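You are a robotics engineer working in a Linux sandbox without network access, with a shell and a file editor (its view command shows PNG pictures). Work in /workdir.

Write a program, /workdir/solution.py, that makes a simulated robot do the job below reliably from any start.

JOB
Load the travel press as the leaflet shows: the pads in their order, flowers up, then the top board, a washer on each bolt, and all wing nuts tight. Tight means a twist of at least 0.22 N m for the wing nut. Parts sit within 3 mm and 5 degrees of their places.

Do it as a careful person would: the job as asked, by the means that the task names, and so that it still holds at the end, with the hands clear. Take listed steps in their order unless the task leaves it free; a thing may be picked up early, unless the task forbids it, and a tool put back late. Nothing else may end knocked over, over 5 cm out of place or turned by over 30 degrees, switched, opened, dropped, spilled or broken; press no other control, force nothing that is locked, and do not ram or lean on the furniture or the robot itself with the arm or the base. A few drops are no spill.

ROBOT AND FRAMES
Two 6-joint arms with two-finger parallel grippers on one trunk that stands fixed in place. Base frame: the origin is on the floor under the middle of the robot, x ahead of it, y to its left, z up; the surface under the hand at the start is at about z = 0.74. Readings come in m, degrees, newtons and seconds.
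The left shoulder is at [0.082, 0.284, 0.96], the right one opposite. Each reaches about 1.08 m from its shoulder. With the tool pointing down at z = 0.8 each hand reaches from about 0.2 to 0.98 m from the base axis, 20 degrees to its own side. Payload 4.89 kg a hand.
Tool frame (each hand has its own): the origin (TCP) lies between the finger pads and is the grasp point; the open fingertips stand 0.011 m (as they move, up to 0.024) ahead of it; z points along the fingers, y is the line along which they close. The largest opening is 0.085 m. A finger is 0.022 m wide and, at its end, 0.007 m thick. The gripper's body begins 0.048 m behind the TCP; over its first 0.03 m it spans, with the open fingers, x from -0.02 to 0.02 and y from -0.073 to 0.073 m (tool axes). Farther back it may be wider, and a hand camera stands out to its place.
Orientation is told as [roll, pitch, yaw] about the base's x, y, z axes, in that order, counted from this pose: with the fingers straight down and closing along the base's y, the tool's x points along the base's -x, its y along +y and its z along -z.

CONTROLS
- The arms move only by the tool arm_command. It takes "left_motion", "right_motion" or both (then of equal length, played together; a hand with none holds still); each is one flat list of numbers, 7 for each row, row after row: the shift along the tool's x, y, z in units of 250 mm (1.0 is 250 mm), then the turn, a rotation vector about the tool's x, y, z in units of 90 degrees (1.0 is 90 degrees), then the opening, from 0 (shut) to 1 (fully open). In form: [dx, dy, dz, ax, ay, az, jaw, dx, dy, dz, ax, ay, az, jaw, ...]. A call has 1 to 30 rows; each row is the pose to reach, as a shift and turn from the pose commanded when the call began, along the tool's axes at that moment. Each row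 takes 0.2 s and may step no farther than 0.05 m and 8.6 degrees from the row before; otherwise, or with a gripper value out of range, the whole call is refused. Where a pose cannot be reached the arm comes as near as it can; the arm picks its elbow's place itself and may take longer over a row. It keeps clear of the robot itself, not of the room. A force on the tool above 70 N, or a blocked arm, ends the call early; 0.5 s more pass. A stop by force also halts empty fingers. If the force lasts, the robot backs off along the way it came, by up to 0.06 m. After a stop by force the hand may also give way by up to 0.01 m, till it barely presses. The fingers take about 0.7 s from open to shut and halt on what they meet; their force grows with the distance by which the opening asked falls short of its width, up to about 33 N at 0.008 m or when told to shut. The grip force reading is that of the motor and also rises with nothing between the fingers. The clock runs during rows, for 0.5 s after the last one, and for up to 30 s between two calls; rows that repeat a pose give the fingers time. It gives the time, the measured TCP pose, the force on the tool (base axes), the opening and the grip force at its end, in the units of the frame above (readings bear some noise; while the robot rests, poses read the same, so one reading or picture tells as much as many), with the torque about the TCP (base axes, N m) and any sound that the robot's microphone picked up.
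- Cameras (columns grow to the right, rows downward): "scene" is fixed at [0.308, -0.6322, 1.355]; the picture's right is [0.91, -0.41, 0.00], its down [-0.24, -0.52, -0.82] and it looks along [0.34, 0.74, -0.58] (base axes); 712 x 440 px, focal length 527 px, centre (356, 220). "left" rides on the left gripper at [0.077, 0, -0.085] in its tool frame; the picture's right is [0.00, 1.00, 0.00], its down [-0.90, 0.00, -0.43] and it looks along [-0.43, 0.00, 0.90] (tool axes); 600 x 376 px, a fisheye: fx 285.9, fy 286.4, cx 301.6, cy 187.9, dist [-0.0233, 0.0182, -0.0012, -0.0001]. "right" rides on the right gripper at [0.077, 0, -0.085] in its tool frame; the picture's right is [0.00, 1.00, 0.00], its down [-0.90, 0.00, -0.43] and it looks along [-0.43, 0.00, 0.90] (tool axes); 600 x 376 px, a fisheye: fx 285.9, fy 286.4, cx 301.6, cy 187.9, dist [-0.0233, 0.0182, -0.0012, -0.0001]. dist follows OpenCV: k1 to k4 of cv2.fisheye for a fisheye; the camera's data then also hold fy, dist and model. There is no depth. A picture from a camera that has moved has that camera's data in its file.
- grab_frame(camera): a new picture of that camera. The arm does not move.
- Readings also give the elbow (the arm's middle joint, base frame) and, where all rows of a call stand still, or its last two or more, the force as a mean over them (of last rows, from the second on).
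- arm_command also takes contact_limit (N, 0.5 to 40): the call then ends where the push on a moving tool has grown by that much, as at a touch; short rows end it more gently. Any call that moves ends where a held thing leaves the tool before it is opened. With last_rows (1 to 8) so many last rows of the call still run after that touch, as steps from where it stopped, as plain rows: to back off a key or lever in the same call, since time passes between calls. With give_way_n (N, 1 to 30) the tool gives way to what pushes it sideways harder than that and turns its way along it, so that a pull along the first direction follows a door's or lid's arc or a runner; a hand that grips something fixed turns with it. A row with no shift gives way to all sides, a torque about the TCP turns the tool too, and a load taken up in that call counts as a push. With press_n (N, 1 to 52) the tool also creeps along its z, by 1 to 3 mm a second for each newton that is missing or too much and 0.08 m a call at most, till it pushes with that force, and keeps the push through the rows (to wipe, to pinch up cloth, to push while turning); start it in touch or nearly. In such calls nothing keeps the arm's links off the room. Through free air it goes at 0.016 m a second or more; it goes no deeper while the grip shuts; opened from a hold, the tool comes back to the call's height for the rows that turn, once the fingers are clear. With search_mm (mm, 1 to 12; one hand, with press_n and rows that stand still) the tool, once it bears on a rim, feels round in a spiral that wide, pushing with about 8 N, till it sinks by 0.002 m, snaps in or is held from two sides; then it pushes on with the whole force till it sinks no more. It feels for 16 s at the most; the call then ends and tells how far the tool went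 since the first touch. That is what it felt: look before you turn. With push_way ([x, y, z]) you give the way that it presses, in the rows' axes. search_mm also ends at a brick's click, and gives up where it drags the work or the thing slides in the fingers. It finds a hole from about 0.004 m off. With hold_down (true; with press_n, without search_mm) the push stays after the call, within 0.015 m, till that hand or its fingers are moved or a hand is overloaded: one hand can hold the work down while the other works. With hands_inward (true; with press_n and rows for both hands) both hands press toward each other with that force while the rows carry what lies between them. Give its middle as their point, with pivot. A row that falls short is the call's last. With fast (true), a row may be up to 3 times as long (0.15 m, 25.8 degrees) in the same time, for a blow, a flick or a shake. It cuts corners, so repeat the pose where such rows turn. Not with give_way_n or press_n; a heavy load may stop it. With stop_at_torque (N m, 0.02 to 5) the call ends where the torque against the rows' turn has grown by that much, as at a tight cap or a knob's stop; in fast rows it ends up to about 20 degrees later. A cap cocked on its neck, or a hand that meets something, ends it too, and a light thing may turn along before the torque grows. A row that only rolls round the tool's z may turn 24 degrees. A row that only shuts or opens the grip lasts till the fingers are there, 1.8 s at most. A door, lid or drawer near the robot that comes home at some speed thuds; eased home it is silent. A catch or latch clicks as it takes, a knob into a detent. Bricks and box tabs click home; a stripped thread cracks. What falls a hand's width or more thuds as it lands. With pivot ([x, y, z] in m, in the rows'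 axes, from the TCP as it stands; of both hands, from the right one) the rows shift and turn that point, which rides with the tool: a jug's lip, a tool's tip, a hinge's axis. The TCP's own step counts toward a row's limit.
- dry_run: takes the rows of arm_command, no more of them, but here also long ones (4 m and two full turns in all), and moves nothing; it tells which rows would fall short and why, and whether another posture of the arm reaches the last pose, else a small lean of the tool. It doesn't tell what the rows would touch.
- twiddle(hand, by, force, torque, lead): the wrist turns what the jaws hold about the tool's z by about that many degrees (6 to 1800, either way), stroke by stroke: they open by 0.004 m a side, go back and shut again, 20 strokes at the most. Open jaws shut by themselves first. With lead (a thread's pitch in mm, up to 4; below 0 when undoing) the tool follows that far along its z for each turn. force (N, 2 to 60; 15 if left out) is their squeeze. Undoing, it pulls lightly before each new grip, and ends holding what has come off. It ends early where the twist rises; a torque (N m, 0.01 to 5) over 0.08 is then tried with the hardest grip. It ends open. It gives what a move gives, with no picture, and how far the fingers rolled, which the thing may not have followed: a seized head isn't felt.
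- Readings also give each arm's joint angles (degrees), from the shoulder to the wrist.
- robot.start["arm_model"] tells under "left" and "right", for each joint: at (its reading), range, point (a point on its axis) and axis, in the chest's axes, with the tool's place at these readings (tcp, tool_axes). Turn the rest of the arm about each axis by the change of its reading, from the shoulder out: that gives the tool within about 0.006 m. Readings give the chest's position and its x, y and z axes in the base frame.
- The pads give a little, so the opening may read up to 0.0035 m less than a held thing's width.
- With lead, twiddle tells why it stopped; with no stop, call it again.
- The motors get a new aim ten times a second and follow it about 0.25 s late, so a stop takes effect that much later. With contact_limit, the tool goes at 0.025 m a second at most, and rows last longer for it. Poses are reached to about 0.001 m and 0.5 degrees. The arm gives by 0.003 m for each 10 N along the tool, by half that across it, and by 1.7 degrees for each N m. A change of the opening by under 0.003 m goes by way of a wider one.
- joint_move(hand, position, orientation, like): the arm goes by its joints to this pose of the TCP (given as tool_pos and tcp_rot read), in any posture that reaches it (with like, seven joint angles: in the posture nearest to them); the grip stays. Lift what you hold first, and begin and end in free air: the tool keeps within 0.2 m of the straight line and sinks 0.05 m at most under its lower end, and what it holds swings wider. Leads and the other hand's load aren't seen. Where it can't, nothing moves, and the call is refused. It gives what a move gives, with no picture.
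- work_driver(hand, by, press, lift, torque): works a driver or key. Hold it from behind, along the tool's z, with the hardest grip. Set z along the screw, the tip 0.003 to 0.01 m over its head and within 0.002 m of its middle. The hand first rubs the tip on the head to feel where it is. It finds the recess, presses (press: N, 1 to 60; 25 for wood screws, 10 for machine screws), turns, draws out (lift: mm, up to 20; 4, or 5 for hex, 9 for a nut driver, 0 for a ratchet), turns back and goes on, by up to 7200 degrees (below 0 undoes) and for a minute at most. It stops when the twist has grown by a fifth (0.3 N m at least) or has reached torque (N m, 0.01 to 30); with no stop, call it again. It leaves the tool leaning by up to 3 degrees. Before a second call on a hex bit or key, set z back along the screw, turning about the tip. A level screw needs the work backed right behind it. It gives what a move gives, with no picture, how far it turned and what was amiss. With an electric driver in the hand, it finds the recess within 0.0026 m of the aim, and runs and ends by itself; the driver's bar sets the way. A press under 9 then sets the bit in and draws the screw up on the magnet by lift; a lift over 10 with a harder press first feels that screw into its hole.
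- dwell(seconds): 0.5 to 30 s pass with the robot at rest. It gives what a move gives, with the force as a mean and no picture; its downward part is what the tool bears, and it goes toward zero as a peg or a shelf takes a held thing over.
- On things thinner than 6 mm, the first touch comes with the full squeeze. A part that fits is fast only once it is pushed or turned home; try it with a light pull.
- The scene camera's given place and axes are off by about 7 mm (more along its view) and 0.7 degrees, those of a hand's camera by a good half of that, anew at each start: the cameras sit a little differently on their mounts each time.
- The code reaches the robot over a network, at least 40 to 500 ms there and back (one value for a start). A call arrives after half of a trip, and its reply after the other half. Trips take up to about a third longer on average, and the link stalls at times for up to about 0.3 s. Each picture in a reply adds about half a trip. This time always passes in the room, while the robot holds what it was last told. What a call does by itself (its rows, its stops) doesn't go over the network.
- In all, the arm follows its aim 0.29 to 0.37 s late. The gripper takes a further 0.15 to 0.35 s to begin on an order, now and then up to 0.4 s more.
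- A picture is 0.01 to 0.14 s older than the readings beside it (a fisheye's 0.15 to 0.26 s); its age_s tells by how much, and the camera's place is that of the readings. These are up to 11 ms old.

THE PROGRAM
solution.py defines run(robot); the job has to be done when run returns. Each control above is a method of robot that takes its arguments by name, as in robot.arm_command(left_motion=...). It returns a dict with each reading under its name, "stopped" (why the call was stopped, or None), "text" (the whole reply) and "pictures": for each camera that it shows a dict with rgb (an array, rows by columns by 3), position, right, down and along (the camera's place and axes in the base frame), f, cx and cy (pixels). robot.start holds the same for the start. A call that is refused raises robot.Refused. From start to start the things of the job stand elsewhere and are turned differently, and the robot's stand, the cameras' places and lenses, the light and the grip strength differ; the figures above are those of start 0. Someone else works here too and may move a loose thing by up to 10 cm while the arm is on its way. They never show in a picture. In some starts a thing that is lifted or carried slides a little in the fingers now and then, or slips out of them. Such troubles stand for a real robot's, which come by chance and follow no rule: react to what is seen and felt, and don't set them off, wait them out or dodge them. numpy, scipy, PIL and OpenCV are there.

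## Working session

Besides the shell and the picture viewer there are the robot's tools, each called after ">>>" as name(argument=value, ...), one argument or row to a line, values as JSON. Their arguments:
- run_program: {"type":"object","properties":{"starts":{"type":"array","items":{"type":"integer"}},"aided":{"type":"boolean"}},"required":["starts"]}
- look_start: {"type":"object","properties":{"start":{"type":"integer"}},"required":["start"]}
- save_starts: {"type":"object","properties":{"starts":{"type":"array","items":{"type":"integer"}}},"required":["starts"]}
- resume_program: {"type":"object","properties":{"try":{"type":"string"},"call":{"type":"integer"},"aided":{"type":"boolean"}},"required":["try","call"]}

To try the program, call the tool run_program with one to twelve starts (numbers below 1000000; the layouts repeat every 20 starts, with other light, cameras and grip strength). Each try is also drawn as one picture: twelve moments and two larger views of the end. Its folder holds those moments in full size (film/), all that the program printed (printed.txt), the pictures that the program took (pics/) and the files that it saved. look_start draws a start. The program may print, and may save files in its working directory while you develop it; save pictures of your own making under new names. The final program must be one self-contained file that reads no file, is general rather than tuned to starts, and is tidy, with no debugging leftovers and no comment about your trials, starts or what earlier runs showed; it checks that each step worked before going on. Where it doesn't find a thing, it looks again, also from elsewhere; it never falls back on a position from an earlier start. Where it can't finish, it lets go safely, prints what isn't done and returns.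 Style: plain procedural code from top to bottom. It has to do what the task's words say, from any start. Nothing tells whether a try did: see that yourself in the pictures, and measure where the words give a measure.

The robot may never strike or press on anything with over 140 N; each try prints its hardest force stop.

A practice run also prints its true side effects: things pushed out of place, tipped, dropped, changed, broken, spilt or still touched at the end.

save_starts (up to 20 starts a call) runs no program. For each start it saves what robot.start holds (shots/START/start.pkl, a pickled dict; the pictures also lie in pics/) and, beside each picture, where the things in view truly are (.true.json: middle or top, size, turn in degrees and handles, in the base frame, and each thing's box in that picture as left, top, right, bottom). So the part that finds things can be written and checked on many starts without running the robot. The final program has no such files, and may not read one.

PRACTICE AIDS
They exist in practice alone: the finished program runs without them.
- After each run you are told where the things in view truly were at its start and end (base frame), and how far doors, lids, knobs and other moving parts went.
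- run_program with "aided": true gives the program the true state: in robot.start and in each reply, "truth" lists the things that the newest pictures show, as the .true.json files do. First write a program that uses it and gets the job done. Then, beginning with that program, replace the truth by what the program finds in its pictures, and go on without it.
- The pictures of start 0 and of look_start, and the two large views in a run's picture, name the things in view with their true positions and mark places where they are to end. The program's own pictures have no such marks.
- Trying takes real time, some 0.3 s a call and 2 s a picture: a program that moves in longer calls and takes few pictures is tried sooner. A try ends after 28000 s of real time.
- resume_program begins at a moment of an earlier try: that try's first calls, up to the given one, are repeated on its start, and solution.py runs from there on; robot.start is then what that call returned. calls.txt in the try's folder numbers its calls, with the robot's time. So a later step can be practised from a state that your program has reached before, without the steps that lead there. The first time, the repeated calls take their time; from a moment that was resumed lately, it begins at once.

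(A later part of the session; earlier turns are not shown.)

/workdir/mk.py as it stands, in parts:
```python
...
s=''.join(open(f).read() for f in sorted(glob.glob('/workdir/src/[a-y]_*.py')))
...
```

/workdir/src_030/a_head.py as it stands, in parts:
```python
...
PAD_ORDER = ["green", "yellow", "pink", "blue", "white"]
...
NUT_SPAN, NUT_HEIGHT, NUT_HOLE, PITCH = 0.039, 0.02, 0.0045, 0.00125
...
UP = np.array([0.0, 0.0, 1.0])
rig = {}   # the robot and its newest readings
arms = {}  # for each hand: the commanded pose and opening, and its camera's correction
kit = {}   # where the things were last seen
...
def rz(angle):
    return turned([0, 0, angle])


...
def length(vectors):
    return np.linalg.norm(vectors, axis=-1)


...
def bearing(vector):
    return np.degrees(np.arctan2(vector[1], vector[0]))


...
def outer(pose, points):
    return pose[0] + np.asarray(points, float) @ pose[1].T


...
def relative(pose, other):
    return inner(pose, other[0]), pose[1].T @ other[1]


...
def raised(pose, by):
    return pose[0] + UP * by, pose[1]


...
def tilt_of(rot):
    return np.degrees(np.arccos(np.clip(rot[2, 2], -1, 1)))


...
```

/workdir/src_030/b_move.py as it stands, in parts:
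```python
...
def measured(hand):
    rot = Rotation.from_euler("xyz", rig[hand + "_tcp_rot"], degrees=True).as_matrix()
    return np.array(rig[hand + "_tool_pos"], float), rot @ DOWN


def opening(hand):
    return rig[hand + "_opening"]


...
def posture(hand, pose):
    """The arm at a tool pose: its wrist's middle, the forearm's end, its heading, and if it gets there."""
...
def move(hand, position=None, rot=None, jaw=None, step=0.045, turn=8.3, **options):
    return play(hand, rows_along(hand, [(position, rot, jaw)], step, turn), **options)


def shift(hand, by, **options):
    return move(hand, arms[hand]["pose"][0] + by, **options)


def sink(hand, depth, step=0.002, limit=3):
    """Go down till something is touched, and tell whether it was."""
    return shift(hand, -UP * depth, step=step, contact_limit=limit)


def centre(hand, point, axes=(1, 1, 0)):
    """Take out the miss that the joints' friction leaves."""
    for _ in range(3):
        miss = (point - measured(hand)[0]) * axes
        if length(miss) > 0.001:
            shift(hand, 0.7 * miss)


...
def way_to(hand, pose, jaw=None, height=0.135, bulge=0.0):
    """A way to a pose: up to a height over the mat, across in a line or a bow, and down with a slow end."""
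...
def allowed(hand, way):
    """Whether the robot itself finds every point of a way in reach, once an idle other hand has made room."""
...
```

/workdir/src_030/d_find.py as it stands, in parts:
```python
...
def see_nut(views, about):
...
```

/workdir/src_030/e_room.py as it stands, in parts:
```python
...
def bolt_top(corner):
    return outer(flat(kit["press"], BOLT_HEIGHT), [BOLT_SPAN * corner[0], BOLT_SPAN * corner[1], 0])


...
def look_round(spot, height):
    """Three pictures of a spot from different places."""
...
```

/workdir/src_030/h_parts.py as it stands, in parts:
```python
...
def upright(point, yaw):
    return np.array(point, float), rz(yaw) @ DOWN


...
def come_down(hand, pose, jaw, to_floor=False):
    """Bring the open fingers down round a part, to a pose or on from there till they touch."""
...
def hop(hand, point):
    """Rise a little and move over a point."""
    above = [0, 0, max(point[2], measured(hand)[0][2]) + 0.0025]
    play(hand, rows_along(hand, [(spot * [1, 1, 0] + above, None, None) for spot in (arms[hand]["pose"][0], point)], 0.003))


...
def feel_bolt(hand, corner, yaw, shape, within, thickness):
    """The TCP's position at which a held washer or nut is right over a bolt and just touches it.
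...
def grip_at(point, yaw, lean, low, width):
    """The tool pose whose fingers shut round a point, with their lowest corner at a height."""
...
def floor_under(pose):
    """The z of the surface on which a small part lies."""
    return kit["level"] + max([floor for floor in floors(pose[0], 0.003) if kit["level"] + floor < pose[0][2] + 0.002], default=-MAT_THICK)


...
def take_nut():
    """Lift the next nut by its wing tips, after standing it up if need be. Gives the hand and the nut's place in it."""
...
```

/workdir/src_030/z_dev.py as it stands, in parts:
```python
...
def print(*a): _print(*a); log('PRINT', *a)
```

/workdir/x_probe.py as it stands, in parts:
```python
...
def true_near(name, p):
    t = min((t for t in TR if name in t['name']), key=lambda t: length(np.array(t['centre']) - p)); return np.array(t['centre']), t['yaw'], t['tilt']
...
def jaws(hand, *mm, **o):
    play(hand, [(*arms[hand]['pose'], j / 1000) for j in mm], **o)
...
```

```bash
cd /workdir && python pecks.py 030 024 -v | grep " k0 " | python -c "
import sys,re,numpy as np,collections
R=collections.defaultdict(list)
for l in sys.stdin:
    m,t=[np.array(x.split(),float) for x in re.findall(r'(?:miss|true) \[(.*?)\]',l)]
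    R[l.split()[2]].append((int(l.split()[3]),t-m,float(l.split()[0]),t,m))
A=[]
for k in sorted(R):
    print(k,*[f'{r[1].round(1)} {r[2]}' for r in sorted(R[k],key=lambda r:r[0])]); A+=R[k]
print('aim bias',np.mean([r[1] for r in A],0),np.std([r[1] for r in A],0),'miss',np.mean([r[4] for r in A],0),np.std([r[4] for r in A],0))
for lo,hi in ((-3,-1),(-1,-.4),(-.4,.4),(.4,1),(1,3)): print(lo,hi,[r[2] for r in A if lo<=r[3][0]<hi])
"
```

```text
024_41 [-0.6  0. ] 1.8 [ 0.4 -0.1] 1.8 [ 0.5 -0.1] 1.6 [0.8 0. ] 1.5
024_44 [-0.1 -0.3] 1.9 [0.1 0. ] 1.7 [0.1 0.5] 1.7 [ 0.3 -0.5] 1.5
024_45 [-1.  -0.5] 1.7 [-0.3  1. ] 1.6 [ 1.1 -0.2] 1.8 [-0.2  0.3] 1.0 [-0.3 -2.2] 1.5
024_49 [0.1 0.2] 1.7 [-2.   0.8] 1.8 [ 0. -1.] 2.0 [-1.2 -0.3] -0.3 [-1.8 -2.7] 1.4
024_53 [ 0.3 -0.7] 1.6 [0.8 0. ] 1.5 [0.5 0.2] 0.7 [0.1 0.4] 1.6
024_56 [-0.2  0.5] 1.7 [-1.4  0.9] 1.6 [ 1.2 -0.5] 1.7 [-0.8 -0.5] 1.7
024_57 [0.  0.2] 1.5 [ 1.1 -0.2] -0.1 [-0.9  0.1] 0.1 [-0.7 -0.3] 1.4
030_102 [ 1.4 -0.2] 0.2 [ 0.6 -0.2] 0.4 [-0.2  0.5] 1.6 [-1.6  0.9] 0.8 [-0.5 -0.4] 1.3 [0.4 0.2] 1.4
030_103 [ 0.8 -0.1] 0.3 [0.3 2. ] 1.6 [1.1 0.1] 0.8 [0.5 0.2] 1.6 [-0.3 -0.2] 1.5 [-1.  0.] 1.8
030_106 [ 0.  -0.4] 1.0 [1.5 0. ] 1.0 [1.2 0.3] 0.6 [0.7 0.4] -0.5
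030_107 [-0.5  0.1] 1.4 [-0.1 -0.1] 1.6 [0.5 0.8] 1.5 [-0.6  0.1] 1.4
030_108 [0.2 0. ] 1.6 [-0.1 -0.1] 1.8 [0.6 0.2] 1.5 [-1.6 -0.6] 1.3
030_110 [0.3 0.1] 1.8 [0.8 0.6] 0.7 [-0.4 -0.6] 1.7 [0.7 0.1] 1.8 [-2.1 -0.9] 1.5
030_111 [-0.1  0.4] 1.5 [-0.6  1.3] 1.0 [-0.1  0. ] 1.3 [-0.7  0. ] 0.9 [-0.3  0.6] 0.3
030_112 [0. 0.] 1.6 [1.3 0.3] 1.6 [0.7 0.1] -0.3 [ 0.9 -3. ] 1.6 [ 1.  -0.3] 1.5
030_113 [1.2 0.3] 1.6 [-1.1  1.8] 1.4
030_114 [ 0.3 -0.3] 1.6 [ 0.3 -1.2] 0.2 [ 1.4 -0.4] 1.7 [-1.3 -0.9] 1.4
030_115 [ 0.9 -0.1] 0.4 [-0.8 -0.6] 0.7 [0.6 0. ] 1.5 [0.  1.7] 1.5 [-0.5 -1. ] 2.2
030_118 [-0.1 -0.3] 1.9 [ 0.9 -0.7] 2.0 [0.4 0.3] 1.8 [-0.5  0.1] 1.8
aim bias [ 0.02738095 -0.04880952] [0.82597002 0.76196707] miss [-0.10952381 -0.08809524] [0.45815859 0.46812818]
-3 -1 [-0.3, 1.4, 1.8, 1.6, 0.8, 1.3, 1.5, 0.3, 1.4, 1.4]
-1 -0.4 [1.8, 1.7, 1.5, 1.6, 1.7, 1.7, 1.4, 1.6, 1.4, 1.4, 1.7, 1.0, 1.5, 1.6, 0.7, 2.2, 1.8, 1.9]
-0.4 0.4 [1.5, 1.6, 1.8, 1.5, 1.7, 1.9, 1.0, 1.7, 2.0, 1.5, 1.6, 1.7, 0.1, 1.5, 1.3, 1.5, 1.8, -0.5, 1.0, 1.6, 1.6, 1.8, 1.8, 0.9, 1.3, 1.5, 1.6, 0.2, 1.5, 1.8]
0.4 1 [0.7, 1.6, 1.4, 1.6, 1.6, 1.0, 1.5, 0.7, 1.8, 1.6, 1.6, 1.7, 0.4, 1.5, 2.0]
1 3 [1.8, 1.7, -0.1, 0.2, 0.4, 0.3, 0.8, 0.6, 1.5, -0.3, 1.6]
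```

```bash
cd /workdir && cat mkprobe.py; sed -n '/^def p_nut/,/^def p_[a-z]*drop/p' probes.py | head -50; grep "^STEP 12" runs/030_start{112,113,102,110}/log.txt; grep -m3 "wing\[534" runs/030_start112/log.txt | grep -o "wing\[534[^ ]*"; grep "^41[567] " runs/030_start112/log.txt | grep -o "wing\[5[^ ]*"
```

```text
import pickle,sys,glob
# mkprobe.py run:mode ... -> x_probe.py ; the survey is taken over from that run
M={}
for a in sys.argv[1:]:
    run,m=a.split(':'); d=pickle.load(open(glob.glob(f'runs/{run}/s001*.pkl')[0],'rb'))['r']
    M[tuple(list(d['left_tool_pos'])+list(d['right_tool_pos']))]=(m,int(run.split('start')[1]),open(f'runs/{run}/step02.st','rb').read())
    print(run,m,d['left_tool_pos'],d['right_tool_pos'])
open('x_probe.py','w').write(f'MODES={M!r}\n'+open('probes.py').read())
def p_nut(variants):
    for _ in range(6):
        nut = locate_part('nuts', see_nut, 0.38)
        if tilt_of(nut[1]) > 50: break
    hand = hands_for(nut[0])[0]; stand_nut(nut)
    about = kit['nuts'].pop(0)
    for v in variants:
        score, nut = see_nut(look_round(about, 0.16), about); about = nut[0]; floor = floor_under(nut); wings = bearing(nut[1][:, 1])
        tips = outer(nut, [0, 0, 0.005]) - UP * abs(nut[1][2, 1]) * NUT_SPAN / 2
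        size = dict(A=15, B=15, C=15, D=0, E=25, F=40, G=25)[v]
        for lean, flip in itertools.product((size, -size), (90, -90)):
            pose = grip_at(tips, wings + flip, lean, floor + 0.0005, NUT_SPAN); within = relative(pose, nut)
            if abs(np.degrees(np.arctan2(within[1][0, 2], -within[1][2, 2]))) < tilt_of(nut[1]) + 3 and allowed(hand, way_to(hand, pose)): break
        come_down(hand, pose, 0.049, True)
        if v in 'ADF': jaws(hand, 0)
        if v in 'BE': jaws(hand, 45, 41, 37, 34, 34)
        if v in 'CG': shift(hand, -UP * 0.003, step=0.002); jaws(hand, 0)
        o1, f1 = opening(hand), rig[hand + '_force'][2]; low = arms[hand]['pose']
        shift(hand, UP * 0.02, step=0.005); o2 = opening(hand); t2 = true_near('nut', about)
        print(v, round(score, 2), 'tilt', round(tilt_of(nut[1])), 'roll', round(np.degrees(np.arcsin(nut[1][2, 1]))), 'shut', o1, f1, 'lifted', o2, t2)
        move(hand, raised(pose, 0.002)[0], step=0.005) if o2 > 0.036 else None
        jaws(hand, 55); shift(hand, UP * 0.03)
_play = play
def play(hand, rows, **o):
    if arms[hand]['load'] and DEV.get('left') is not None and not o:
        n = DEV['left']
        if len(rows) < n:
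            DEV['left'] -= len(rows)
        else:
            DEV['left'] = None; _play(hand, rows[:n]); load = arms[hand]['load']; arms[hand]['load'] = None; p, rot = arms[hand]['pose']; log('DROP', p)
            if load < 0.01: move(hand, jaw=0.012); move(hand, p - rot[:, 2] * 0.035, step=0.018)
            else: move(hand, jaw=load + 0.01)
            arms[hand]['load'] = load; move(hand, jaw=0.0)
    return _play(hand, rows, **o)
def p_drop(*plan):
runs/030_start112/log.txt:STEP 12 start_nut ((1, 1),) call 396
runs/030_start113/log.txt:STEP 12 start_nut ((1, 1),) call 395
runs/030_start102/log.txt:STEP 12 start_nut ((1, 1),) call 389
runs/030_start110/log.txt:STEP 12 start_nut ((1, 1),) call 394
wing[534,-325,747]-3,90
wing[534,-20,760]-161,5
wing[575,-313,747]-22,90
```

```bash
cd /workdir && grep -n "^def \|^_" probes.py; sed -n '/^def run/,$p' probes.py | head -30; sed -n '/^def jaws/,/^def p_/p' probes.py | head -20
```

```text
2:_c2 = call
3:def call(control, **a):
7:def true_near(name, p):
9:_run = run
10:def run(robot):
18:def jaws(hand, *mm, **o):
20:def p_washer(variants):
37:def p_nut(variants):
59:_play = play
60:def play(hand, rows, **o):
71:def p_drop(*plan):
80:def p_wdrop(n):
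93:def p_ndrop(n):
def run(robot):
    if robot.start['time_s'] > 50 or min(length(np.array(list(robot.start['left_tool_pos']) + list(robot.start['right_tool_pos'])) - k) for k in MODES) > 0.004: return _run(robot)
    here = np.array(list(robot.start['left_tool_pos']) + list(robot.start['right_tool_pos']))
    mode, seed, st = MODES[min(MODES, key=lambda k: length(here - k))]; st = pickle.loads(st); DEV['rng'] = np.random.default_rng(seed + SEED)
    RESUME.clear(); rig.update(robot.start, robot=robot); kit.update(st['kit'], snug=[]); log('MODE', mode)
    for hand in SIDE: arms[hand] = {"pose": measured(hand), "jaw": OPEN, "doubt": np.zeros(3), "lens": st['arms'][hand]['lens'], "load": None, "way back": [], "bracing": False}
    globals()['p_' + mode.split('-')[0]](*mode.split('-')[1:])
SEED = 0
def jaws(hand, *mm, **o):
    play(hand, [(*arms[hand]['pose'], j / 1000) for j in mm], **o)
def p_washer(variants):
    hand = 'right'; w = locate_part('washers', see_washer, 0.5)
    pose = grip_at(w[0], 0, 0, w[0][2] - 0.004, 0.024); pick_up(hand, pose, 0.036, 0.024)
    spot = free_spots(hand)[0] + UP * 0.001
    travel(hand, upright(spot + UP * 0.025, 0)); release(hand); shift(hand, UP * 0.02)
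    for lean, off, roll, deeper, to in ((35, 0, 0, 0, 21), (45, 0, 0, 0, 0), (10, 3, 0, 0, 21), (20, 3, 0, 1, 22.5), (55, 0, 0, 1, 21), (0, 0, 0, 0, 21), (0, 2, 0, 0, 21), (0, 11, 3, 0, 21), (30, -2, 0, 0, 0)):
        spot, _, tilt = true_near('washer', spot)
        rot = ry(lean) @ rx(roll) @ DOWN; pose = spot + [off / 1000, 0, -0.0005] - rot @ [-0.011, 0, 0.024], rot
        move(hand, *raised(pose, 0.008), 0.032, step=0.01); centre(hand, pose[0]); sink(hand, 0.012, 0.0012); z = measured(hand)[0][2] - pose[0][2]
        if deeper: shift(hand, -UP * 0.001 * deeper)
        jaws(hand, 28, to, to)
        o1, f1, z1 = opening(hand), rig[hand + '_force'][2], measured(hand)[0][2] - pose[0][2]
        shift(hand, UP * 0.012, step=0.003); o2 = opening(hand); g2 = rig[hand + '_gripper_force']; t2 = true_near('washer', spot); o3 = None
        if t2[0][2] > spot[2] + 0.005:
            shift(hand, [0.02, 0, 0]); shift(hand, [-0.02, 0, 0]); move(hand, raised(pose, 0.003)[0], step=0.005); jaws(hand, 0); o3 = opening(hand)
        print(lean, off, roll, deeper, to, 'touch', round(z, 4), 'shut', o1, f1, round(z1, 4), 'lifted', o2, g2, t2, 'full squeeze', o3)
        jaws(hand, 32); shift(hand, UP * 0.008)
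def p_nut(variants):
    for _ in range(6):
        nut = locate_part('nuts', see_nut, 0.38)
def jaws(hand, *mm, **o):
    play(hand, [(*arms[hand]['pose'], j / 1000) for j in mm], **o)
def p_washer(variants):
```

```bash
cd /workdir && cat >> probes.py <<'E'
def p_lie(variants):
    about = min(kit['nuts'], key=lambda s: min(length(s[:2] - t) for t in ([.534, -.325], [.74, -.213])))
    kit['nuts'] = [s for s in kit['nuts'] if length(s - about) > 0.04]; kit['sheets'].pop('white'); hand = 'right'; moved = True
    for v in variants:
        if moved:
            score, nut = see_nut(look_round(about, 0.16), about); about = nut[0]; floor = floor_under(nut); wings = bearing(nut[1][:, 1])
        t0 = true_near('nut', about)
        tips = outer(nut, [0, 0, 0.005]) - UP * abs(nut[1][2, 1]) * NUT_SPAN / 2
        size = dict(A=15, B=15, C=15, R=15, D=0, E=25, F=40, G=40, S=15)[v]
        for lean, flip in itertools.product((size, -size), (90, -90)):
            pose = grip_at(tips, wings + flip, lean, floor + 0.0005, NUT_SPAN); within = relative(pose, nut)
            if abs(np.degrees(np.arctan2(within[1][0, 2], -within[1][2, 2]))) < tilt_of(nut[1]) + 3 and allowed(hand, way_to(hand, pose)): break
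        come_down(hand, pose, 0.049, True)
        if v in 'ADF': jaws(hand, 0)
        if v in 'BEG': jaws(hand, 34.5, 34.5)
        if v in 'C': jaws(hand, 36, 36)
        if v in 'S': jaws(hand, 34.5, 34.5); jaws(hand, 0)
        o1, f1, g = opening(hand), rig[hand + '_force'][2], rig[hand + '_gripper_force']; low = arms[hand]['pose']
        shift(hand, UP * 0.02, step=0.005); o2 = opening(hand); t2 = true_near('nut', about)
        print(v, round(score, 2), 'tilt', round(tilt_of(nut[1])), 'roll', round(np.degrees(np.arcsin(nut[1][2, 1]))), 'shut', o1, f1, g, 'lifted', o2, t2)
        move(hand, raised(pose, 0.001)[0], step=0.005) if t2[0][2] > t0[0][2] + 0.01 else None
        jaws(hand, 55); shift(hand, UP * 0.03)
        t1 = true_near('nut', about); moved = length(t1[0] - t0[0]) > 0.0012 or abs(t1[1] - t0[1]) > 2 or length((t1[0] - nut[0])[:2]) > 0.0015; about = t1[0]
E
python mkprobe.py 030_start112:lie-BBCEGSAAB 030_start113:lie-BCEGSAAB && cat >> x_probe.py <<'E'
def start_nut(corner):
    hand, within = take_nut()
    yaw = posture(hand, upright(bolt_top(corner), 0))[2] + 140
    aim = feel_bolt(hand, corner, yaw, nut_edges, within, NUT_HEIGHT)
    across, along = arms[hand]['pose'][1][:, 0] * [1, 1, 0], arms[hand]['pose'][1][:, 1] * [1, 1, 0]
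    for ox, oy in ((0, 0), (1.3, 0), (-1.3, 0), (2, 0), (-2, 0), (1.3, 1.3), (-1.3, -1.3), (0, 2), (2.6, 0), (-2.6, 0), (1.6, -1), (-1.6, 1)):
        goal = aim + (across * ox + along * oy) / 1000
        hop(hand, goal); centre(hand, goal); out = []
        for step in (0, 0, -1, 2, -3, 4, -5, 6):
            if step: shift(hand, across * step * 0.0009 + UP * 0.0003, step=0.001)
            sink(hand, arms[hand]['pose'][0][2] - aim[2] + 0.004, 0.0012)
            P = measured(hand)[0]; out.append(f"{(P - aim) @ across * 1000:.1f},{(P - aim) @ along * 1000:.1f}:{(aim[2] - P[2]) * 1000:.1f}t{true_near('nut', P - UP * .019)[2]}")
            if P[2] < aim[2] - 0.0011: break
        print(ox, oy, *out, '|', true_near('base', P)[:2], [int(true_near(n, P)[1]) for n in PAD_ORDER])
        base = true_near('base', P); b = base[0] + rz(base[1] + 90) @ [.054 * corner[0], .054 * corner[1], 0]
        aim[:2] = b[:2] + np.clip(aim[:2] - b[:2], -0.0008, 0.0008)
E
python mk.py extra=x_probe.py resume=030_start110:12 last=12; sed -n 1,9p probes.py
```

```text
030_start112 lie-BBCEGSAAB [0.6726, 0.2997, 1.083] [0.5327, -0.1757, 1.0963]
030_start113 lie-BCEGSAAB [0.4892, 0.2735, 1.0854] [0.5709, -0.2932, 1.0282]
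030_start110 12 call 394
2027 lines
unused: ['__doc__', 'p_drop', 'p_lie', 'p_ndrop', 'p_nut', 'p_washer', 'p_wdrop']
TR = []
_c2 = call
def call(control, **a):
    r = _c2(control, **a)
    if r.get('truth'): TR[:] = [t for t in r['truth'] if 'yaw' in t]
    return r
def true_near(name, p):
    t = min((t for t in TR if name in t['name']), key=lambda t: length(np.array(t['centre']) - p)); return np.array(t['centre']), t['yaw'], t['tilt']
_run = run
```

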